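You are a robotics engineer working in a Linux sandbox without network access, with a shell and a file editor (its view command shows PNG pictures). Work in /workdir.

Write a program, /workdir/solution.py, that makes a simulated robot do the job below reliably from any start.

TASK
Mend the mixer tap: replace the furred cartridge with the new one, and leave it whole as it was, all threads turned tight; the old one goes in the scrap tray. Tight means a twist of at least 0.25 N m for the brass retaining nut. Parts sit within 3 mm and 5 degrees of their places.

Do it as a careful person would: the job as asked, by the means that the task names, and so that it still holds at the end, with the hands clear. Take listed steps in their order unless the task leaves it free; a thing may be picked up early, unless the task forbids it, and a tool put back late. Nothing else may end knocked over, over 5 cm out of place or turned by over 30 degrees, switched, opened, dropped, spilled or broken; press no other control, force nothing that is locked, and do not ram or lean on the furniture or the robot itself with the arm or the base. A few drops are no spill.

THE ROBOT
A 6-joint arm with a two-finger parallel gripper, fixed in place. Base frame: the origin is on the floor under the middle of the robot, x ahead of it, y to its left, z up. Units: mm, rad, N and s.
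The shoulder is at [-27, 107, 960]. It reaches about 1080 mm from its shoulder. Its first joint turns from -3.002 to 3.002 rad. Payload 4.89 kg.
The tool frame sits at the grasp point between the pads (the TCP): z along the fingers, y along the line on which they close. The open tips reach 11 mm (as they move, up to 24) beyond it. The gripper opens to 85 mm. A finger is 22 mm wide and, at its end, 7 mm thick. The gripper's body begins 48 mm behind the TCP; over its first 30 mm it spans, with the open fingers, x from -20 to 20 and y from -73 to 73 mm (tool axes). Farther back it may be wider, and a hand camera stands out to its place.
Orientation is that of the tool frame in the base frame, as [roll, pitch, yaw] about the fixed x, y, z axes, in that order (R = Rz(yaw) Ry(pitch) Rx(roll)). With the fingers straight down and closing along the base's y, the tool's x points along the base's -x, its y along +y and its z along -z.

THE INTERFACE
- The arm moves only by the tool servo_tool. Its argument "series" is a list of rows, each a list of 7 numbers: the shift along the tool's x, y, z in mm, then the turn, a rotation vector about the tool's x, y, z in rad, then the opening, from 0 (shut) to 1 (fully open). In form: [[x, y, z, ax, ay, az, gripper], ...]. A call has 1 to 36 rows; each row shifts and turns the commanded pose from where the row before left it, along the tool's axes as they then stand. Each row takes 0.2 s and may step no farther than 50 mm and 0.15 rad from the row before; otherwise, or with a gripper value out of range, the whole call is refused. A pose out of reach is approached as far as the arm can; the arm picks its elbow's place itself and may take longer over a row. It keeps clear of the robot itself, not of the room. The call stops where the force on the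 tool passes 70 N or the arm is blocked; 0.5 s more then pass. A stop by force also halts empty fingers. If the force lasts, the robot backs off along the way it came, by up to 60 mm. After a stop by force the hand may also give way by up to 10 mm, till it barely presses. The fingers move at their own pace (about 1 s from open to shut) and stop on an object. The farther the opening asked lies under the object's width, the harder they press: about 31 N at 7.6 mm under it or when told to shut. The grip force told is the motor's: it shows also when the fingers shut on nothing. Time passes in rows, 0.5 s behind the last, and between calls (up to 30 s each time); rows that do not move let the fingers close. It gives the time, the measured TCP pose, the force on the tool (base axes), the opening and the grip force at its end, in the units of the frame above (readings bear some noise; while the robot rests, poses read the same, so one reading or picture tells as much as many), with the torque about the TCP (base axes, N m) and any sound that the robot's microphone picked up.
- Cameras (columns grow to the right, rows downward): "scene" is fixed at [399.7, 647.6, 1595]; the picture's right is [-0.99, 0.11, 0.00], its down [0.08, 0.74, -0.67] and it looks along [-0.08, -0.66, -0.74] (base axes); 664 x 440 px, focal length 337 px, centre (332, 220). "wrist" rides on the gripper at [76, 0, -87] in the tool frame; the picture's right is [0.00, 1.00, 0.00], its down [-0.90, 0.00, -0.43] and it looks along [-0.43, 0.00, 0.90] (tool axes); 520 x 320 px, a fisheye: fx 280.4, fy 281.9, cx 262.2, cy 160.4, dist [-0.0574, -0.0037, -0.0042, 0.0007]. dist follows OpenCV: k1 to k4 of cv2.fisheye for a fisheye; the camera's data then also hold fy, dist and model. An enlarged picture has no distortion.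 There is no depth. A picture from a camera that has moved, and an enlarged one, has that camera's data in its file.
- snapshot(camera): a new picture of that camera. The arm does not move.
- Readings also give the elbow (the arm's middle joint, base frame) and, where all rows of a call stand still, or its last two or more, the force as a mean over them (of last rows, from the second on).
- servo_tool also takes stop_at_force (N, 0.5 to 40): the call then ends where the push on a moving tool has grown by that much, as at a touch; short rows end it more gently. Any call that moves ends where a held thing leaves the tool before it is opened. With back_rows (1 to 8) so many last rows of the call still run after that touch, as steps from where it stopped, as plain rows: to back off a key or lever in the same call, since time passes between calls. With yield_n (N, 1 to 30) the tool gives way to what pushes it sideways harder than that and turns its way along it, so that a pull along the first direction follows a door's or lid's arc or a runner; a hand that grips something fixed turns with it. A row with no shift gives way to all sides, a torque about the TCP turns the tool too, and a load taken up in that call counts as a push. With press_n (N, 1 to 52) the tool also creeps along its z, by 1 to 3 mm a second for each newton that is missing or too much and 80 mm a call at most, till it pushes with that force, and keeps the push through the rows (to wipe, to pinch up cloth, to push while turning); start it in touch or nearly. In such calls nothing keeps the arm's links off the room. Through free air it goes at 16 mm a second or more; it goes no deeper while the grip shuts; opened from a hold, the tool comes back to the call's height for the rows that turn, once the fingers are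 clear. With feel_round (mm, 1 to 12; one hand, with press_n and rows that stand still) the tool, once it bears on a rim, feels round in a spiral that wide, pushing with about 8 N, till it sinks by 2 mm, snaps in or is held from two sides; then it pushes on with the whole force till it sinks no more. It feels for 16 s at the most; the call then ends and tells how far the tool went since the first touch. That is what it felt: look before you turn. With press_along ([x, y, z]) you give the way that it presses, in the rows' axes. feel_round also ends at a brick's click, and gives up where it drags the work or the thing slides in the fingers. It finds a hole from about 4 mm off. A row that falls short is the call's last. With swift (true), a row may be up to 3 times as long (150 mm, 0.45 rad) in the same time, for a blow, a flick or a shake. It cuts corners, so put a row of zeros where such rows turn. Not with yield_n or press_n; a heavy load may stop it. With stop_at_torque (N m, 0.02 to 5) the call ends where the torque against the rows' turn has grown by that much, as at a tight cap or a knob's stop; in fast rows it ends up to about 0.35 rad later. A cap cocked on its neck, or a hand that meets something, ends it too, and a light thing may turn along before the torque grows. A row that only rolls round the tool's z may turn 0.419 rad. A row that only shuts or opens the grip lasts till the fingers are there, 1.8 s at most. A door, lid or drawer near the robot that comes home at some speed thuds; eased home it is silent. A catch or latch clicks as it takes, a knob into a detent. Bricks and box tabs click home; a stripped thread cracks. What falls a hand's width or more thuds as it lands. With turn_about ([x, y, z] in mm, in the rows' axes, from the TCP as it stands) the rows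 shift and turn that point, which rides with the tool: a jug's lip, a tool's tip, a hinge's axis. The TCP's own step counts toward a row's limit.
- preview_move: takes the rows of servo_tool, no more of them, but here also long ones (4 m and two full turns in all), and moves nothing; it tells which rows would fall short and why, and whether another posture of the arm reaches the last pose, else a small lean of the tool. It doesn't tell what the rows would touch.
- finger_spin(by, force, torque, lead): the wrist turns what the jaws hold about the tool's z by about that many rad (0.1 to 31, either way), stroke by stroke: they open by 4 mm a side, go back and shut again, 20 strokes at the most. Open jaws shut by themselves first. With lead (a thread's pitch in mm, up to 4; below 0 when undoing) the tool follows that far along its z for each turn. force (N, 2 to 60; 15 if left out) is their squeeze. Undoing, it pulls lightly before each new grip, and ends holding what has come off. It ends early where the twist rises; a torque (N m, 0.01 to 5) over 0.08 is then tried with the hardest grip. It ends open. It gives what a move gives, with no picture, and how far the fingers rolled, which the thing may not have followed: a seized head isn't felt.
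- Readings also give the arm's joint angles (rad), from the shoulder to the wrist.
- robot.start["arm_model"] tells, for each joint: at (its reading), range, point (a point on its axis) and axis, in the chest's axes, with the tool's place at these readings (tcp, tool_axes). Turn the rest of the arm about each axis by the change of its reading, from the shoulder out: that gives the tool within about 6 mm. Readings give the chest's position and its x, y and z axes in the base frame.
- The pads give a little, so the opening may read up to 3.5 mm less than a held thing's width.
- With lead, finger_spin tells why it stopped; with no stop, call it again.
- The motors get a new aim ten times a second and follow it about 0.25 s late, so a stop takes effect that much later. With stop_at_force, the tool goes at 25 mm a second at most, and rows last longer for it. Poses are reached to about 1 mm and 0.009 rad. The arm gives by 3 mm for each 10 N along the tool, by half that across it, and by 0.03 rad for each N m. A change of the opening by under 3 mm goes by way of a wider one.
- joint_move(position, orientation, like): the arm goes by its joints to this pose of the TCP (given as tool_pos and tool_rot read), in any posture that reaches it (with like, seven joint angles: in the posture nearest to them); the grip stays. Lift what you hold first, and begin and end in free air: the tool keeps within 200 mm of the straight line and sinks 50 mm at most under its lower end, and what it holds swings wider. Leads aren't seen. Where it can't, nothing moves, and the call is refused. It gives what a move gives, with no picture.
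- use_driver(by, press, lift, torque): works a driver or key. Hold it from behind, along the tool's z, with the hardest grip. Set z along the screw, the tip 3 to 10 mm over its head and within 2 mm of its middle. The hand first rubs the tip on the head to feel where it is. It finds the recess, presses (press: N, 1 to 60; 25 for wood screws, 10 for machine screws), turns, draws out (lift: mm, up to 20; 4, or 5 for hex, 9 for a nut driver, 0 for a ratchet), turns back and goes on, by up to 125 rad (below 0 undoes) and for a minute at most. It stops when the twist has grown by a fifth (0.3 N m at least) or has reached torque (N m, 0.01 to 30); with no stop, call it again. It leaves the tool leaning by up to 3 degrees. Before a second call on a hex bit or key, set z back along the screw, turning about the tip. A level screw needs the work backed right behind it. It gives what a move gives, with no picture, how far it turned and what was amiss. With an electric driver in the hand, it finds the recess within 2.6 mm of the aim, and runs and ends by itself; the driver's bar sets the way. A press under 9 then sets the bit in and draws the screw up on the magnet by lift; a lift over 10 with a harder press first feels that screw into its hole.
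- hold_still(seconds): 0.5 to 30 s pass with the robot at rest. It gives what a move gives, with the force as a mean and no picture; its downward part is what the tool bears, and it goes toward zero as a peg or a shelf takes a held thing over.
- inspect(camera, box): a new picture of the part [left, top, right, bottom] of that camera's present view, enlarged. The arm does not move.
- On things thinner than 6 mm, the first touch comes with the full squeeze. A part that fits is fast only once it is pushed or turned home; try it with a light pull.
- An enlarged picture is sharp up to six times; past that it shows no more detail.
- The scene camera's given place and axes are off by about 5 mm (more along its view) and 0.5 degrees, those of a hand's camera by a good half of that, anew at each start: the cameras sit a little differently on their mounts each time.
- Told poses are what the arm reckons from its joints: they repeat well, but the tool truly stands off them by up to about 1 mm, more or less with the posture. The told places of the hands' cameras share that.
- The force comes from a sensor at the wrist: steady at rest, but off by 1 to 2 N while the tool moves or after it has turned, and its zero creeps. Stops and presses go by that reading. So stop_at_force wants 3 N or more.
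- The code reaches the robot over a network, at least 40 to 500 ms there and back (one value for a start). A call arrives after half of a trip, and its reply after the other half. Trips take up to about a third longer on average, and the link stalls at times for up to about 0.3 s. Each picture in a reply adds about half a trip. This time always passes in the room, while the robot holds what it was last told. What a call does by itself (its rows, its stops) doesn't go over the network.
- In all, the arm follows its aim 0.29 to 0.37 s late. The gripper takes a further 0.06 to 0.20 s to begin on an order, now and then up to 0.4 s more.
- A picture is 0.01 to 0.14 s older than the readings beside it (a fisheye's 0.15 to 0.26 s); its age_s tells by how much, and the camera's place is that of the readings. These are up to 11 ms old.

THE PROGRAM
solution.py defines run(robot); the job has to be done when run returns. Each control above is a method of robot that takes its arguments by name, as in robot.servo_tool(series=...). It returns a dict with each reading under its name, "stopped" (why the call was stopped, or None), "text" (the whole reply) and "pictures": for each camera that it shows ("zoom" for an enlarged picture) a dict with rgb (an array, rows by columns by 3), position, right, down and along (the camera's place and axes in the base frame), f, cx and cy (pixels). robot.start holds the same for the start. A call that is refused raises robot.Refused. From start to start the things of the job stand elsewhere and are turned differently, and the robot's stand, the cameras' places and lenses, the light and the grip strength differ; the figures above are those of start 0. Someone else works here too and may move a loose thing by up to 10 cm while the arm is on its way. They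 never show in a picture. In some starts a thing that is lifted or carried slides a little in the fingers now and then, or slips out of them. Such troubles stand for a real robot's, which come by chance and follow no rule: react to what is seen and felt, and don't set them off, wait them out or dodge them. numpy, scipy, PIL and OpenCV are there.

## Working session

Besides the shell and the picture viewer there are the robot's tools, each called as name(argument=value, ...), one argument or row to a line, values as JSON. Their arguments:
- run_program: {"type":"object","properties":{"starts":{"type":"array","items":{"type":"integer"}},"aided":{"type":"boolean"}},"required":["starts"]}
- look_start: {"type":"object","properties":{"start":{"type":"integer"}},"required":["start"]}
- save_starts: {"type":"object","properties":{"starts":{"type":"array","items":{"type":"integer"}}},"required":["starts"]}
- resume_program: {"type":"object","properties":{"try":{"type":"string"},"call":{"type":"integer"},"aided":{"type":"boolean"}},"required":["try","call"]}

Start 0 reads:
clock: 0.0
tool_pos: [369.1, 421.6, 1186.2]
tool_rot: [3.141, -0.002, -3.141]
ft_force: [0.0, 0.0, 0.0]
torque: [0.0, 0.0, 0.0]
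width: 85.2
finger_force: 0.0
joint angles: [0.679, 0.037, 0.0, 1.421, 1.459, 1.569, 0.679]
elbow: [68.0, 15.0, 1385.0]
chest position: [0.2, -0.1, 960.0]
chest axes: [[1.0, 0.0, 0.0], [0.0, 1.0, 0.0], [0.0, 0.0, 1.0]]
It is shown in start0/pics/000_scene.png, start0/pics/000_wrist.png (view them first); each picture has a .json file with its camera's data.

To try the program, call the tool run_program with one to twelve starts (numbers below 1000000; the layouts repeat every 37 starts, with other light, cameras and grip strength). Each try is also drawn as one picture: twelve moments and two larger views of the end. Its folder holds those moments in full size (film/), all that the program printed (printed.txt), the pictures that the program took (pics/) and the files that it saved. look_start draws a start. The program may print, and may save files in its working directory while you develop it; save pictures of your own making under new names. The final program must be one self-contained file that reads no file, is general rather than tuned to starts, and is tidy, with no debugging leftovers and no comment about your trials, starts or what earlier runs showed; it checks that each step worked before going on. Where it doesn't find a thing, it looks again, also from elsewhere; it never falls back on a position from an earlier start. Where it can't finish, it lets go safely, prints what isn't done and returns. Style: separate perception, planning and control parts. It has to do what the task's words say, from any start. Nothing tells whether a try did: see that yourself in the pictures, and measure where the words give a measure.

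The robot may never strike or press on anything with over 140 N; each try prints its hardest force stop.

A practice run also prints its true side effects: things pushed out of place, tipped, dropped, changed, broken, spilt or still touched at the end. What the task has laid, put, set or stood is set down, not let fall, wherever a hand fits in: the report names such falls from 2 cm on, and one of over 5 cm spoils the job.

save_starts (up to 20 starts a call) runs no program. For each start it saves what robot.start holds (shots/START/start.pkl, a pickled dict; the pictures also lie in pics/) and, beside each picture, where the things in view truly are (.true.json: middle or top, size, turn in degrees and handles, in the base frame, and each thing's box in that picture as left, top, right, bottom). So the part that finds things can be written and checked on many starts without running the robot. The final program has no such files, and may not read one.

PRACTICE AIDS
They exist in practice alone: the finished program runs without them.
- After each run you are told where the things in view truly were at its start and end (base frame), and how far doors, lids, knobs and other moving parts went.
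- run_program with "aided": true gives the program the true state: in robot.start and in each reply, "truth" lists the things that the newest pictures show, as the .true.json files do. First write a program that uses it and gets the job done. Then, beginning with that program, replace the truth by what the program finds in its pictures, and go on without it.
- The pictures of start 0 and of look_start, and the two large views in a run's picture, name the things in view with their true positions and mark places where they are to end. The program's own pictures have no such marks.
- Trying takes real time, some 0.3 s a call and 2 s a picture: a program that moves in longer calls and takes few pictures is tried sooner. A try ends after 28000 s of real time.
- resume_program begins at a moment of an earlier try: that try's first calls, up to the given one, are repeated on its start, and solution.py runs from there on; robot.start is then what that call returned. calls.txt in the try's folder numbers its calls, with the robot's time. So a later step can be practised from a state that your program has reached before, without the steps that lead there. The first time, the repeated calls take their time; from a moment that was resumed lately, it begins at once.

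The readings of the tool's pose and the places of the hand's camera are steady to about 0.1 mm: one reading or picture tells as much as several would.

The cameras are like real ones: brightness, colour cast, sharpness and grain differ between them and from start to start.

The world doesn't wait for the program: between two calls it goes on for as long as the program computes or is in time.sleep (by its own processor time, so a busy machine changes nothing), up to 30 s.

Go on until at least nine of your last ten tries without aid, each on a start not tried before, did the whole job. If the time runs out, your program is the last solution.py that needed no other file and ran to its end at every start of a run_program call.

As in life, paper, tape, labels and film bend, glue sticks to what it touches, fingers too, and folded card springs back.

```bash
cd /workdir; ls -laR . | head -50; cat start0/pics/*.json; nproc; free -g
```

```text
.:
total 16
drwxr-xr-x  4 agent agent 4096 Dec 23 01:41 .
drwxr-xr-x 22 root  root  4096 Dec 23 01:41 ..
drwxr-xr-x  2 agent agent 4096 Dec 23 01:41 pics
drwxr-xr-x  3 agent agent 4096 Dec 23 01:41 start0

./pics:
total 8
drwxr-xr-x 2 agent agent 4096 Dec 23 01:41 .
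drwxr-xr-x 4 agent agent 4096 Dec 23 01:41 ..

./start0:
total 12
drwxr-xr-x 3 agent agent 4096 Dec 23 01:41 .
drwxr-xr-x 4 agent agent 4096 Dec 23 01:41 ..
drwxr-xr-x 2 agent agent 4096 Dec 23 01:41 pics

./start0/pics:
total 624
drwxr-xr-x 2 agent agent   4096 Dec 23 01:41 .
drwxr-xr-x 3 agent agent   4096 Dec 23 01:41 ..
-rw-r--r-- 1 agent agent    195 Jan  1  1970 000_scene.json
-rw-r--r-- 1 agent agent 404812 Jan  1  1970 000_scene.png
-rw-r--r-- 1 agent agent    272 Jan  1  1970 000_wrist.json
-rw-r--r-- 1 agent agent 214034 Jan  1  1970 000_wrist.png
{"position": [399.7, 647.6, 1595.0], "right": [-0.9936, 0.1134, 0.0], "down": [0.0843, 0.7392, -0.6682], "along": [-0.0757, -0.6639, -0.744], "f": 336.7, "cx": 332.0, "cy": 220.0, "age_s": 0.044}{"position": [293.0, 421.0, 1274.0], "right": [-0.0001, 1.0, 0.0021], "down": [0.9038, -0.0008, 0.4281], "along": [0.4281, 0.0019, -0.9038], "f": 280.4, "cx": 262.2, "cy": 160.4, "fy": 281.9, "dist": [-0.0574, -0.0037, -0.0042, 0.0007], "model": "fisheye", "age_s": 0.182}2
               total        used        free      shared  buff/cache   available
Mem:               3           0           3           0           0           3
Swap:              0           0           0
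```

View /workdir/start0/pics/000_scene.png

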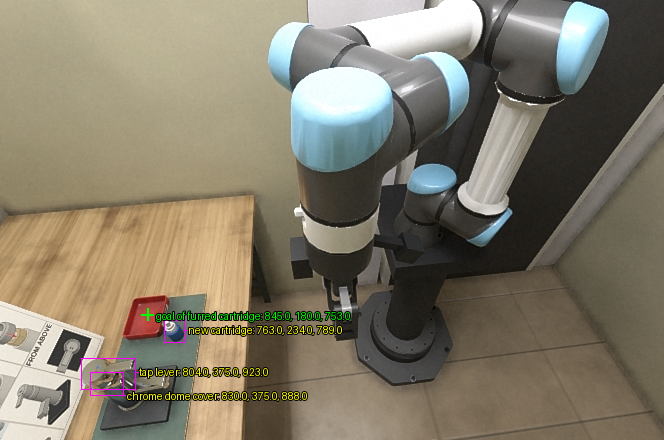

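View /workdir/start0/pics/000_wrist.png

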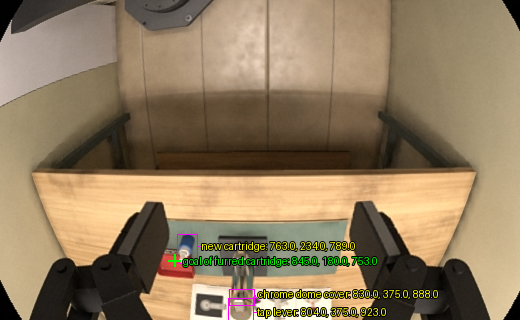

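save_starts(
  starts=[0,1,2,3,4,5,6,7,8,9,10,11,12,13,14,15,16,17,18,19],
)

```text
shots/0: start.pkl, pics/000_scene.true.json, pics/000_wrist.true.json
shots/1: start.pkl, pics/000_scene.true.json, pics/000_wrist.true.json
shots/2: start.pkl, pics/000_scene.true.json, pics/000_wrist.true.json
shots/3: start.pkl, pics/000_scene.true.json, pics/000_wrist.true.json
shots/4: start.pkl, pics/000_scene.true.json, pics/000_wrist.true.json
shots/5: start.pkl, pics/000_scene.true.json, pics/000_wrist.true.json
shots/6: start.pkl, pics/000_scene.true.json, pics/000_wrist.true.json
shots/7: start.pkl, pics/000_scene.true.json, pics/000_wrist.true.json
shots/8: start.pkl, pics/000_scene.true.json, pics/000_wrist.true.json
shots/9: start.pkl, pics/000_scene.true.json, pics/000_wrist.true.json
shots/10: start.pkl, pics/000_scene.true.json, pics/000_wrist.true.json
shots/11: start.pkl, pics/000_scene.true.json, pics/000_wrist.true.json
shots/12: start.pkl, pics/000_scene.true.json, pics/000_wrist.true.json
shots/13: start.pkl, pics/000_scene.true.json, pics/000_wrist.true.json
shots/14: start.pkl, pics/000_scene.true.json, pics/000_wrist.true.json
shots/15: start.pkl, pics/000_scene.true.json, pics/000_wrist.true.json
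shots/16: start.pkl, pics/000_scene.true.json, pics/000_wrist.true.json
shots/17: start.pkl, pics/000_scene.true.json, pics/000_wrist.true.json
shots/18: start.pkl, pics/000_scene.true.json, pics/000_wrist.true.json
shots/19: start.pkl, pics/000_scene.true.json, pics/000_wrist.true.json
```

look_start(
  start=1,
)

```text
clock: 0.0
tool_pos: [559.2, 34.1, 1210.1]
tool_rot: [3.142, 0.0, -3.14]
ft_force: [0.0, 0.0, 0.0]
torque: [0.0, 0.0, 0.0]
width: 85.1
finger_force: 0.1
joint angles: [-0.202, -0.01, 0.0, 1.408, 1.4, 1.571, -0.204]
elbow: [57.0, 7.8, 1385.1]
chest position: [-0.1, -0.0, 960.0]
chest axes: [[1.0, 0.0, 0.0], [0.0, 1.0, 0.0], [0.0, 0.0, 1.0]]
pictures: runs/002_start1/pics/000_scene.png, runs/002_start1/pics/000_wrist.png
```

```bash
cd /workdir; cat shots/0/pics/*.true.json; echo; python3 -c "
import pickle
d=pickle.load(open('shots/0/start.pkl','rb'))
for k,v in d.items():
    if k!='pictures': print(k,v)
for k,v in d['pictures'].items(): print(k,{a:(b if a!='rgb' else b.shape) for a,b in v.items()})
"; ls shots/0/pics; python3 -V; pip list 2>/dev/null
```

```text
{"time_s": 0.0, "things": [{"name": "new cartridge", "centre": [763.0, 234.0, 789.0], "size": [35.0, 35.0, 80.0], "yaw": 28.0, "tilt": 0, "foot_top_z": [749.0, 829.0], "box": [164, 320, 184, 342]}, {"name": "chrome dome cover", "centre": [830.0, 375.0, 888.0], "size": [54.0, 54.0, 26.0], "yaw": -90.0, "tilt": 0, "foot_top_z": [875.0, 901.0], "box": [90, 372, 123, 395]}, {"name": "tap lever", "centre": [804.0, 375.0, 923.0], "size": [49.0, 100.0, 41.0], "yaw": -90.0, "tilt": 0, "foot_top_z": [902.0, 944.0], "box": [81, 358, 135, 389]}, {"name": "scrap tray", "top": [845.0, 180.0, 753.0], "size": [104.0, 84.0], "yaw": -90.0}]}{"time_s": 0.0, "things": [{"name": "new cartridge", "centre": [763.0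, 234.0, 789.0], "size": [35.0, 35.0, 80.0], "yaw": 28.0, "tilt": 0, "foot_top_z": [749.0, 829.0], "box": [177, 234, 197, 263]}, {"name": "chrome dome cover", "centre": [830.0, 375.0, 888.0], "size": [54.0, 54.0, 26.0], "yaw": -90.0, "tilt": 0, "foot_top_z": [875.0, 901.0], "box": [229, 289, 254, 305]}, {"name": "tap lever", "centre": [804.0, 375.0, 923.0], "size": [49.0, 100.0, 41.0], "yaw": -90.0, "tilt": 0, "foot_top_z": [902.0, 944.0], "box": [228, 298, 253, 322]}, {"name": "scrap tray", "top": [845.0, 180.0, 753.0], "size": [104.0, 84.0], "yaw": -90.0}]}
stopped None
text clock: 0.0
tool_pos: [369.1, 421.6, 1186.2]
tool_rot: [3.141, -0.002, -3.141]
ft_force: [0.0, 0.0, 0.0]
torque: [0.0, 0.0, 0.0]
width: 85.2
finger_force: 0.0
joint angles: [0.679, 0.037, 0.0, 1.421, 1.459, 1.569, 0.679]
elbow: [68.0, 15.0, 1385.0]
chest position: [0.2, -0.1, 960.0]
chest axes: [[1.0, 0.0, 0.0], [0.0, 1.0, 0.0], [0.0, 0.0, 1.0]]
clock 0.0
tool_pos [369.1, 421.6, 1186.2]
tool_rot [3.141, -0.002, -3.141]
ft_force [0.0, 0.0, 0.0]
torque [0.0, 0.0, 0.0]
width 85.2
finger_force 0.0
joint angles [0.679, 0.037, 0.0, 1.421, 1.459, 1.569, 0.679]
elbow [68.0, 15.0, 1385.0]
chest position [0.2, -0.1, 960.0]
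chest axes [[1.0, 0.0, 0.0], [0.0, 1.0, 0.0], [0.0, 0.0, 1.0]]
arm_model {'at': [0.67823, 0.03735, 0.0, 1.4214, 1.4584, 1.56975, 0.67876], 'range': [[-2.96706, 2.96706], [-1.65806, 1.95477], [0.0, 0.0], [0.03491, 2.86234], [-1.15192, 4.76475], [-2.96706, 2.96706], [-3.05433, 3.05433]], 'point': [[60.0, 0.0, 0.0], [-26.6, 107.5, 0.0], [-26.6, 107.5, 0.0], [68.0, 15.4, 424.7], [371.3, 259.8, 468.5], [291.6, 358.7, 468.5], [369.4, 421.5, 368.5]], 'axis': [[0.0, 0.0, 1.0], [-0.6275, 0.7786, 0.0], [0.0, 0.0, 0.0], [-0.6275, 0.7786, 0.0], [0.6275, -0.7786, 0.0], [-0.7787, -0.6275, 0.0004], [-0.0009, 0.0005, -1.0]], 'slides': [False, False, False, False, False, False, False], 'tcp': [369.2, 421.6, 226.4], 'tool_axes': [[-1.0, 0.0004, 0.0009], [0.0004, 1.0, 0.0005], [-0.0009, 0.0005, -1.0]]}
scene {'position': array([ 399.7,  647.6, 1595. ]), 'right': array([-0.9936,  0.1134,  0.    ]), 'down': array([ 0.0843,  0.7392, -0.6682]), 'along': array([-0.0757, -0.6639, -0.744 ]), 'f': 336.7, 'cx': 332.0, 'cy': 220.0, 'age_s': 0.044, 'rgb': (440, 664, 3)}
wrist {'position': array([ 293.,  421., 1274.]), 'right': array([-1.0e-04,  1.0e+00,  2.1e-03]), 'down': array([ 9.038e-01, -8.000e-04,  4.281e-01]), 'along': array([ 0.4281,  0.0019, -0.9038]), 'f': 280.4, 'cx': 262.2, 'cy': 160.4, 'fy': 281.9, 'dist': array([-0.0574, -0.0037, -0.0042,  0.0007]), 'model': 'fisheye', 'age_s': 0.182, 'rgb': (320, 520, 3)}
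000_scene.json
000_scene.png
000_scene.true.json
000_wrist.json
000_wrist.png
000_wrist.true.json
Python 3.13.15
```

View /workdir/runs/002_start1/pics/000_scene.png

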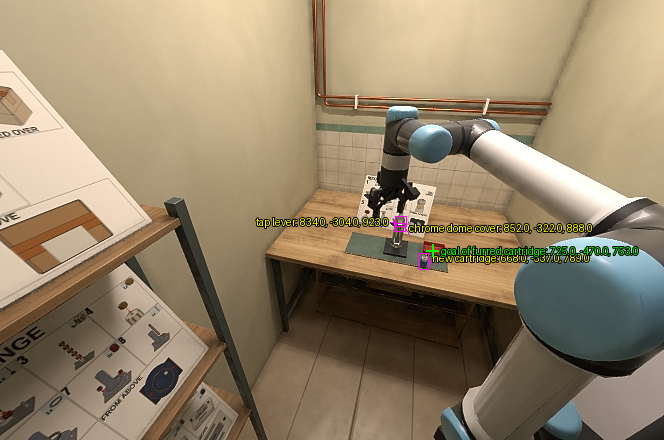

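save_starts(
  starts=[20,21,22,23,24,25,26,27,28,29,30,31,32,33,34,35,36],
)

```text
shots/20: start.pkl, pics/000_scene.true.json, pics/000_wrist.true.json
shots/21: start.pkl, pics/000_scene.true.json, pics/000_wrist.true.json
shots/22: start.pkl, pics/000_scene.true.json, pics/000_wrist.true.json
shots/23: start.pkl, pics/000_scene.true.json, pics/000_wrist.true.json
shots/24: start.pkl, pics/000_scene.true.json, pics/000_wrist.true.json
shots/25: start.pkl, pics/000_scene.true.json, pics/000_wrist.true.json
shots/26: start.pkl, pics/000_scene.true.json, pics/000_wrist.true.json
shots/27: start.pkl, pics/000_scene.true.json, pics/000_wrist.true.json
shots/28: start.pkl, pics/000_scene.true.json, pics/000_wrist.true.json
shots/29: start.pkl, pics/000_scene.true.json, pics/000_wrist.true.json
shots/30: start.pkl, pics/000_scene.true.json, pics/000_wrist.true.json
shots/31: start.pkl, pics/000_scene.true.json, pics/000_wrist.true.json
shots/32: start.pkl, pics/000_scene.true.json, pics/000_wrist.true.json
shots/33: start.pkl, pics/000_scene.true.json, pics/000_wrist.true.json
shots/34: start.pkl, pics/000_scene.true.json, pics/000_wrist.true.json
shots/35: start.pkl, pics/000_scene.true.json, pics/000_wrist.true.json
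shots/36: start.pkl, pics/000_scene.true.json, pics/000_wrist.true.json
```

```bash
cd /workdir; cat > survey.py <<'E'
import pickle,json,numpy as np
from PIL import Image
for s in range(37):
    d=pickle.load(open(f'shots/{s}/start.pkl','rb'))
    T={}
    seen={}
    for c in('scene','wrist'):
        th=json.load(open(f'shots/{s}/pics/000_{c}.true.json'))['things']
        seen[c]=len(th)
        for t in th: T[t['name']]=t
    print(s,d['tool_pos'],d['tool_rot'],'chest',d['chest position'][2],'cam',d['pictures']['scene']['position'],d['pictures']['scene']['f'],d['pictures']['scene']['rgb'].shape,seen)
    for n,t in T.items(): print('    ',n,t.get('centre',t.get('top')),t['size'],t['yaw'])
for c in('scene','wrist'):
  for k in range(0,37,12):
    ims=[Image.fromarray(pickle.load(open(f'shots/{s}/start.pkl','rb'))['pictures'][c]['rgb']) for s in range(k,min(37,k+12))]
    w,h=ims[0].size
    M=Image.new('RGB',(w*3,h*4))
    for i,im in enumerate(ims): M.paste(im,((i%3)*w,(i//3)*h))
    M.save(f'pics/m_{c}_{k}.png')
E
python3 survey.py
```

```text
0 [369.1, 421.6, 1186.2] [3.141, -0.002, -3.141] chest 960.0 cam [ 399.7  647.6 1595. ] 336.7 (440, 664, 3) {'scene': 4, 'wrist': 4}
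     new cartridge [763.0, 234.0, 789.0] [35.0, 35.0, 80.0] 28.0
     chrome dome cover [830.0, 375.0, 888.0] [54.0, 54.0, 26.0] -90.0
     tap lever [804.0, 375.0, 923.0] [49.0, 100.0, 41.0] -90.0
     scrap tray [845.0, 180.0, 753.0] [104.0, 84.0] -90.0
1 [559.2, 34.1, 1210.1] [3.142, 0.0, -3.14] chest 960.0 cam [  52.7  498.6 1595.8] 250.4 (440, 664, 3) {'scene': 4, 'wrist': 4}
     new cartridge [668.0, -337.0, 789.0] [35.0, 35.0, 80.0] 128.0
     chrome dome cover [852.0, -322.0, 888.0] [54.0, 54.0, 26.0] -135.0
     tap lever [834.0, -304.0, 923.0] [49.0, 100.0, 41.0] -135.0
     scrap tray [725.0, -470.0, 753.0] [104.0, 84.0] -135.0
2 [622.9, -47.3, 1149.9] [3.142, 0.0, -3.141] chest 960.0 cam [ 221.8 -648.2 1435.2] 287.9 (440, 664, 3) {'scene': 6, 'wrist': 6}
     new cartridge [654.0, -186.0, 780.0] [35.0, 35.0, 80.0] 110.0
     chrome dome cover [530.0, -225.0, 888.0] [54.0, 54.0, 26.0] -90.0
     tap lever [504.0, -225.0, 923.0] [49.0, 100.0, 41.0] -90.0
     scrap tray [545.0, -420.0, 753.0] [104.0, 84.0] -90.0
     mixer tap body [506.0, -225.0, 812.0] [120.0, 157.0, 126.0] -90.0
     mixer tap leaflet [829.0, -236.0, 873.0] [420.0, 193.0, 265.0] -97.0
3 [440.0, -347.1, 1178.4] [3.141, 0.0, -3.141] chest 960.1 cam [  50.   496.6 1596.7] 314.3 (440, 664, 3) {'scene': 5, 'wrist': 5}
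     new cartridge [711.0, -326.0, 789.0] [35.0, 35.0, 80.0] -99.0
     chrome dome cover [781.0, -251.0, 888.0] [54.0, 54.0, 26.0] -135.0
     tap lever [763.0, -233.0, 923.0] [49.0, 100.0, 41.0] -135.0
     scrap tray [591.0, -360.0, 764.0] [110.0, 90.0, 30.0] -133.0
4 [274.3, -372.6, 1206.9] [3.141, -0.001, -3.14] chest 960.0 cam [  52.   497.7 1595.8] 325.7 (440, 664, 3) {'scene': 4, 'wrist': 4}
     new cartridge [562.0, -284.0, 758.0] [35.0, 35.0, 80.0] 50.0
     chrome dome cover [817.0, -286.0, 888.0] [54.0, 54.0, 26.0] -135.0
     tap lever [799.0, -268.0, 923.0] [49.0, 100.0, 41.0] -135.0
     scrap tray [690.0, -435.0, 753.0] [104.0, 84.0] -135.0
5 [575.8, 5.5, 1189.5] [3.142, 0.0, 3.141] chest 960.1 cam [ 222.9  499.3 1595.7] 307.5 (440, 664, 3) {'scene': 4, 'wrist': 4}
     new cartridge [638.0, 215.0, 758.0] [35.0, 35.0, 80.0] -95.0
     chrome dome cover [830.0, 375.0, 888.0] [54.0, 54.0, 26.0] -90.0
     tap lever [804.0, 375.0, 923.0] [49.0, 100.0, 41.0] -90.0
     scrap tray [794.0, 168.0, 753.0] [104.0, 84.0] -101.0
6 [500.0, -228.1, 1222.5] [3.14, 0.0, -3.14] chest 960.0 cam [ 219.7  647.  1595.7] 297.3 (440, 664, 3) {'scene': 4, 'wrist': 4}
     new cartridge [605.0, 84.0, 780.0] [35.0, 35.0, 80.0] -91.0
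     chrome dome cover [780.0, 225.0, 888.0] [54.0, 54.0, 26.0] -90.0
     tap lever [754.0, 225.0, 923.0] [49.0, 100.0, 41.0] -90.0
     scrap tray [754.0, 21.0, 753.0] [104.0, 84.0] 15.0
7 [265.8, -382.8, 1188.5] [-3.141, 0.0, -3.14] chest 960.1 cam [ 399.7 -647.5 1435.2] 240.3 (440, 664, 3) {'scene': 4, 'wrist': 4}
     new cartridge [670.0, -367.0, 789.0] [35.0, 35.0, 80.0] -31.0
     chrome dome cover [817.0, -357.0, 888.0] [54.0, 54.0, 26.0] -135.0
     tap lever [799.0, -339.0, 923.0] [49.0, 100.0, 41.0] -135.0
     scrap tray [630.0, -466.0, 753.0] [104.0, 84.0] -144.0
8 [287.1, -459.0, 1125.7] [-3.141, 0.0, 3.14] chest 960.2 cam [ 399.3 -648.8 1434.4] 277.9 (440, 664, 3) {'scene': 4, 'wrist': 4}
     new cartridge [588.0, -324.0, 789.0] [35.0, 35.0, 80.0] 163.0
     chrome dome cover [746.0, -286.0, 888.0] [54.0, 54.0, 26.0] -135.0
     tap lever [728.0, -268.0, 923.0] [49.0, 100.0, 41.0] -135.0
     scrap tray [619.0, -435.0, 753.0] [104.0, 84.0] -135.0
9 [455.2, -382.4, 1160.4] [3.14, 0.0, 3.14] chest 959.9 cam [ 221.6  497.  1436.8] 299.2 (440, 664, 3) {'scene': 4, 'wrist': 4}
     new cartridge [578.0, -365.0, 789.0] [35.0, 35.0, 80.0] -17.0
     chrome dome cover [781.0, -321.0, 888.0] [54.0, 54.0, 26.0] -135.0
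     tap lever [763.0, -303.0, 923.0] [49.0, 100.0, 41.0] -135.0
     scrap tray [654.0, -470.0, 753.0] [104.0, 84.0] -135.0
10 [512.4, 110.0, 1163.8] [-3.141, 0.004, -3.142] chest 959.8 cam [  50.5  496.6 1436.7] 256.8 (440, 664, 3) {'scene': 4, 'wrist': 4}
     new cartridge [703.0, -201.0, 758.0] [35.0, 35.0, 80.0] 42.0
     chrome dome cover [852.0, -321.0, 888.0] [54.0, 54.0, 26.0] -135.0
     tap lever [834.0, -303.0, 923.0] [49.0, 100.0, 41.0] -135.0
     scrap tray [725.0, -470.0, 753.0] [104.0, 84.0] -135.0
11 [462.8, 103.9, 1220.0] [-3.141, 0.005, -3.14] chest 960.2 cam [  51.3  496.7 1437.4] 296.1 (440, 664, 3) {'scene': 4, 'wrist': 4}
     new cartridge [613.0, -386.0, 789.0] [35.0, 35.0, 80.0] -116.0
     chrome dome cover [817.0, -357.0, 888.0] [54.0, 54.0, 26.0] -135.0
     tap lever [799.0, -339.0, 923.0] [49.0, 100.0, 41.0] -135.0
     scrap tray [690.0, -505.0, 753.0] [104.0, 84.0] -135.0
12 [519.6, 210.0, 1155.5] [-3.141, -0.002, 3.141] chest 960.1 cam [  51.3  496.7 1437.6] 264.0 (440, 664, 3) {'scene': 4, 'wrist': 4}
     new cartridge [644.0, -380.0, 789.0] [35.0, 35.0, 80.0] -65.0
     chrome dome cover [852.0, -322.0, 888.0] [54.0, 54.0, 26.0] -135.0
     tap lever [834.0, -304.0, 923.0] [49.0, 100.0, 41.0] -135.0
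     scrap tray [725.0, -470.0, 753.0] [104.0, 84.0] -135.0
13 [480.5, 131.4, 1174.5] [-3.141, -0.005, 3.142] chest 959.8 cam [ 400.   497.9 1594.9] 251.5 (440, 664, 3) {'scene': 4, 'wrist': 4}
     new cartridge [824.0, 294.0, 758.0] [35.0, 35.0, 80.0] 73.0
     chrome dome cover [680.0, 325.0, 888.0] [54.0, 54.0, 26.0] -90.0
     tap lever [654.0, 325.0, 923.0] [49.0, 100.0, 41.0] -90.0
     scrap tray [705.0, 181.0, 753.0] [104.0, 84.0] -101.0
14 [194.6, -406.2, 1159.9] [-3.14, 0.002, -3.141] chest 960.1 cam [ 401.  -647.9 1595. ] 294.9 (440, 664, 3) {'scene': 4, 'wrist': 4}
     new cartridge [600.0, -358.0, 789.0] [35.0, 35.0, 80.0] 55.0
     chrome dome cover [781.0, -321.0, 888.0] [54.0, 54.0, 26.0] -135.0
     tap lever [763.0, -303.0, 923.0] [49.0, 100.0, 41.0] -135.0
     scrap tray [654.0, -470.0, 753.0] [104.0, 84.0] -135.0
15 [520.7, 207.5, 1137.4] [3.141, 0.002, -3.141] chest 960.0 cam [  50.6  496.8 1436.4] 268.2 (440, 664, 3) {'scene': 4, 'wrist': 4}
     new cartridge [684.0, -325.0, 789.0] [35.0, 35.0, 80.0] 132.0
     chrome dome cover [852.0, -322.0, 888.0] [54.0, 54.0, 26.0] -135.0
     tap lever [834.0, -304.0, 923.0] [49.0, 100.0, 41.0] -135.0
     scrap tray [769.0, -435.0, 753.0] [104.0, 84.0] -20.0
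16 [612.7, -91.8, 1120.9] [-3.141, 0.0, 3.141] chest 960.0 cam [  52.8  498.6 1596. ] 298.1 (440, 664, 3) {'scene': 4, 'wrist': 4}
     new cartridge [651.0, 213.0, 757.0] [35.0, 35.0, 80.0] 95.0
     chrome dome cover [830.0, 375.0, 888.0] [54.0, 54.0, 26.0] -90.0
     tap lever [804.0, 375.0, 923.0] [49.0, 100.0, 41.0] -90.0
     scrap tray [845.0, 180.0, 753.0] [104.0, 84.0] -90.0
17 [538.4, -156.2, 1157.2] [-3.142, 0.002, -3.141] chest 960.0 cam [  52.3  497.3 1437.4] 304.4 (440, 664, 3) {'scene': 5, 'wrist': 5}
     new cartridge [707.0, -325.0, 789.0] [35.0, 35.0, 80.0] -62.0
     chrome dome cover [781.0, -251.0, 888.0] [54.0, 54.0, 26.0] -135.0
     tap lever [763.0, -233.0, 923.0] [49.0, 100.0, 41.0] -135.0
     scrap tray [654.0, -399.0, 753.0] [104.0, 84.0] -135.0
     mixer tap body [765.0, -234.0, 812.0] [120.0, 157.0, 126.0] -135.0
18 [501.1, -261.9, 1190.9] [-3.142, 0.002, 3.141] chest 959.9 cam [  53.   499.  1596.2] 331.7 (440, 664, 3) {'scene': 4, 'wrist': 4}
     new cartridge [580.0, -246.0, 757.0] [35.0, 35.0, 80.0] 47.0
     chrome dome cover [781.0, -321.0, 888.0] [54.0, 54.0, 26.0] -135.0
     tap lever [763.0, -303.0, 923.0] [49.0, 100.0, 41.0] -135.0
     scrap tray [654.0, -470.0, 753.0] [104.0, 84.0] -135.0
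19 [516.0, -73.2, 1135.9] [3.141, 0.0, -3.138] chest 960.1 cam [  50.4  496.6 1436.9] 310.6 (440, 664, 3) {'scene': 4, 'wrist': 4}
     new cartridge [625.0, -343.0, 780.0] [35.0, 35.0, 80.0] -14.0
     chrome dome cover [852.0, -321.0, 888.0] [54.0, 54.0, 26.0] -135.0
     tap lever [834.0, -303.0, 923.0] [49.0, 100.0, 41.0] -135.0
     scrap tray [725.0, -470.0, 753.0] [104.0, 84.0] -135.0
20 [209.3, -425.6, 1226.3] [3.142, 0.0, 3.141] chest 960.0 cam [  52.2  497.9 1595.7] 315.0 (440, 664, 3) {'scene': 4, 'wrist': 4}
     new cartridge [519.0, -261.0, 780.0] [35.0, 35.0, 80.0] -13.0
     chrome dome cover [781.0, -251.0, 888.0] [54.0, 54.0, 26.0] -135.0
     tap lever [763.0, -233.0, 923.0] [49.0, 100.0, 41.0] -135.0
     scrap tray [654.0, -399.0, 753.0] [104.0, 84.0] -135.0
21 [425.0, 331.1, 1155.5] [3.142, 0.001, -3.14] chest 960.1 cam [ 399.6  647.7 1594.9] 258.7 (440, 664, 3) {'scene': 4, 'wrist': 4}
     new cartridge [639.0, 91.0, 780.0] [35.0, 35.0, 80.0] -145.0
     chrome dome cover [830.0, 175.0, 888.0] [54.0, 54.0, 26.0] -90.0
     tap lever [804.0, 175.0, 923.0] [49.0, 100.0, 41.0] -90.0
     scrap tray [732.0, -30.0, 753.0] [104.0, 84.0] 86.0
22 [209.0, -446.5, 1201.5] [-3.14, 0.0, -3.141] chest 960.0 cam [  51.8  497.7 1595.7] 284.1 (440, 664, 3) {'scene': 4, 'wrist': 4}
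     new cartridge [602.0, -436.0, 789.0] [35.0, 35.0, 80.0] -115.0
     chrome dome cover [781.0, -392.0, 888.0] [54.0, 54.0, 26.0] -135.0
     tap lever [763.0, -374.0, 923.0] [49.0, 100.0, 41.0] -135.0
     scrap tray [693.0, -508.0, 753.0] [104.0, 84.0] -46.0
23 [393.6, -465.5, 1142.8] [3.141, 0.0, 3.141] chest 959.7 cam [ 401.   496.7 1436.7] 298.7 (440, 664, 3) {'scene': 6, 'wrist': 6}
     new cartridge [526.0, -271.0, 780.0] [35.0, 35.0, 80.0] 165.0
     chrome dome cover [640.0, -392.0, 888.0] [54.0, 54.0, 26.0] -135.0
     tap lever [622.0, -374.0, 923.0] [49.0, 100.0, 41.0] -135.0
     scrap tray [430.0, -485.0, 764.0] [110.0, 90.0, 30.0] 141.0
     mixer tap body [623.0, -375.0, 812.0] [120.0, 157.0, 126.0] -135.0
24 [537.3, -16.4, 1211.4] [-3.142, 0.0, 3.142] chest 960.1 cam [  52.5  498.9 1435.6] 301.8 (440, 664, 3) {'scene': 4, 'wrist': 4}
     new cartridge [525.0, -357.0, 780.0] [35.0, 35.0, 80.0] -36.0
     chrome dome cover [746.0, -357.0, 888.0] [54.0, 54.0, 26.0] -135.0
     tap lever [728.0, -339.0, 923.0] [49.0, 100.0, 41.0] -135.0
     scrap tray [619.0, -505.0, 753.0] [104.0, 84.0] -135.0
25 [520.6, 208.0, 1152.1] [3.14, 0.001, 3.14] chest 960.0 cam [  51.2  497.1 1436.1] 266.9 (440, 664, 3) {'scene': 4, 'wrist': 4}
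     new cartridge [682.0, -392.0, 789.0] [35.0, 35.0, 80.0] 71.0
     chrome dome cover [852.0, -322.0, 888.0] [54.0, 54.0, 26.0] -135.0
     tap lever [834.0, -304.0, 923.0] [49.0, 100.0, 41.0] -135.0
     scrap tray [793.0, -438.0, 753.0] [104.0, 84.0] 137.0
26 [535.4, -166.8, 1211.9] [3.141, 0.002, -3.141] chest 960.2 cam [  49.4  497.7 1595.1] 249.2 (440, 664, 3) {'scene': 4, 'wrist': 4}
     new cartridge [710.0, -313.0, 780.0] [35.0, 35.0, 80.0] 120.0
     chrome dome cover [817.0, -427.0, 888.0] [54.0, 54.0, 26.0] -135.0
     tap lever [799.0, -409.0, 923.0] [49.0, 100.0, 41.0] -135.0
     scrap tray [712.0, -525.0, 753.0] [104.0, 84.0] -78.0
27 [542.9, -139.9, 1205.9] [-3.14, 0.0, -3.142] chest 959.9 cam [  50.4  496.6 1436.9] 336.1 (440, 664, 3) {'scene': 4, 'wrist': 4}
     new cartridge [659.0, -293.0, 780.0] [35.0, 35.0, 80.0] -89.0
     chrome dome cover [817.0, -357.0, 888.0] [54.0, 54.0, 26.0] -135.0
     tap lever [799.0, -339.0, 923.0] [49.0, 100.0, 41.0] -135.0
     scrap tray [760.0, -474.0, 753.0] [104.0, 84.0] -41.0
28 [449.2, 262.9, 1202.5] [3.141, 0.002, 3.141] chest 959.9 cam [  53.2  500.3 1596. ] 287.4 (440, 664, 3) {'scene': 4, 'wrist': 4}
     new cartridge [861.0, 275.0, 789.0] [35.0, 35.0, 80.0] 132.0
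     chrome dome cover [830.0, 375.0, 888.0] [54.0, 54.0, 26.0] -90.0
     tap lever [804.0, 375.0, 923.0] [49.0, 100.0, 41.0] -90.0
     scrap tray [707.0, 194.0, 753.0] [104.0, 84.0] 113.0
29 [231.6, -393.9, 1123.4] [3.142, 0.0, 3.142] chest 960.2 cam [ 399.8 -498.3 1434.6] 301.5 (440, 664, 3) {'scene': 4, 'wrist': 4}
     new cartridge [775.0, -390.0, 789.0] [35.0, 35.0, 80.0] 136.0
     chrome dome cover [852.0, -321.0, 888.0] [54.0, 54.0, 26.0] -135.0
     tap lever [834.0, -303.0, 923.0] [49.0, 100.0, 41.0] -135.0
     scrap tray [669.0, -411.0, 753.0] [104.0, 84.0] 135.0
30 [523.8, -141.4, 1210.7] [-3.141, 0.0, -3.141] chest 959.8 cam [ 399.7  647.6 1595.1] 298.2 (440, 664, 3) {'scene': 4, 'wrist': 4}
     new cartridge [639.0, 213.0, 758.0] [35.0, 35.0, 80.0] -84.0
     chrome dome cover [830.0, 375.0, 888.0] [54.0, 54.0, 26.0] -90.0
     tap lever [804.0, 375.0, 923.0] [49.0, 100.0, 41.0] -90.0
     scrap tray [844.0, 212.0, 753.0] [104.0, 84.0] -45.0
31 [522.7, -202.8, 1207.7] [-3.142, 0.0, 3.141] chest 960.1 cam [  53.4  499.6 1596.8] 255.4 (440, 664, 3) {'scene': 4, 'wrist': 4}
     new cartridge [695.0, -329.0, 789.0] [35.0, 35.0, 80.0] 120.0
     chrome dome cover [852.0, -322.0, 888.0] [54.0, 54.0, 26.0] -135.0
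     tap lever [834.0, -304.0, 923.0] [49.0, 100.0, 41.0] -135.0
     scrap tray [764.0, -440.0, 753.0] [104.0, 84.0] 115.0
32 [508.7, 33.1, 1213.5] [-3.14, 0.002, -3.14] chest 960.1 cam [ 401.3 -647.7 1435.4] 259.3 (440, 664, 3) {'scene': 4, 'wrist': 4}
     new cartridge [543.0, -435.0, 789.0] [35.0, 35.0, 80.0] -11.0
     chrome dome cover [746.0, -357.0, 888.0] [54.0, 54.0, 26.0] -135.0
     tap lever [728.0, -339.0, 923.0] [49.0, 100.0, 41.0] -135.0
     scrap tray [649.0, -483.0, 753.0] [104.0, 84.0] 143.0
33 [550.6, -103.2, 1180.4] [3.142, -0.002, -3.14] chest 959.9 cam [  52.9  499.  1595.9] 289.3 (440, 664, 3) {'scene': 4, 'wrist': 4}
     new cartridge [735.0, 219.0, 789.0] [35.0, 35.0, 80.0] 106.0
     chrome dome cover [830.0, 375.0, 888.0] [54.0, 54.0, 26.0] -90.0
     tap lever [804.0, 375.0, 923.0] [49.0, 100.0, 41.0] -90.0
     scrap tray [845.0, 180.0, 753.0] [104.0, 84.0] -90.0
34 [369.3, 297.9, 1230.1] [3.139, 0.002, -3.14] chest 960.1 cam [ 400.6  498.1 1594.8] 248.6 (440, 664, 3) {'scene': 4, 'wrist': 4}
     new cartridge [722.0, 240.0, 789.0] [35.0, 35.0, 80.0] -147.0
     chrome dome cover [830.0, 375.0, 888.0] [54.0, 54.0, 26.0] -90.0
     tap lever [804.0, 375.0, 923.0] [49.0, 100.0, 41.0] -90.0
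     scrap tray [845.0, 180.0, 753.0] [104.0, 84.0] -90.0
35 [394.1, -398.1, 1199.8] [-3.14, -0.002, -3.141] chest 960.0 cam [  50.3  496.6 1596.6] 318.1 (440, 664, 3) {'scene': 4, 'wrist': 4}
     new cartridge [509.0, -352.0, 780.0] [35.0, 35.0, 80.0] 18.0
     chrome dome cover [781.0, -322.0, 888.0] [54.0, 54.0, 26.0] -135.0
     tap lever [763.0, -304.0, 923.0] [49.0, 100.0, 41.0] -135.0
     scrap tray [641.0, -368.0, 753.0] [104.0, 84.0] 135.0
36 [545.1, 129.2, 1158.1] [3.141, 0.0, -3.14] chest 959.9 cam [  52.4  500.3 1435.1] 248.6 (440, 664, 3) {'scene': 4, 'wrist': 4}
     new cartridge [729.0, -226.0, 780.0] [35.0, 35.0, 80.0] -16.0
     chrome dome cover [852.0, -321.0, 888.0] [54.0, 54.0, 26.0] -135.0
     tap lever [834.0, -303.0, 923.0] [49.0, 100.0, 41.0] -135.0
     scrap tray [741.0, -407.0, 753.0] [104.0, 84.0] -154.0
```

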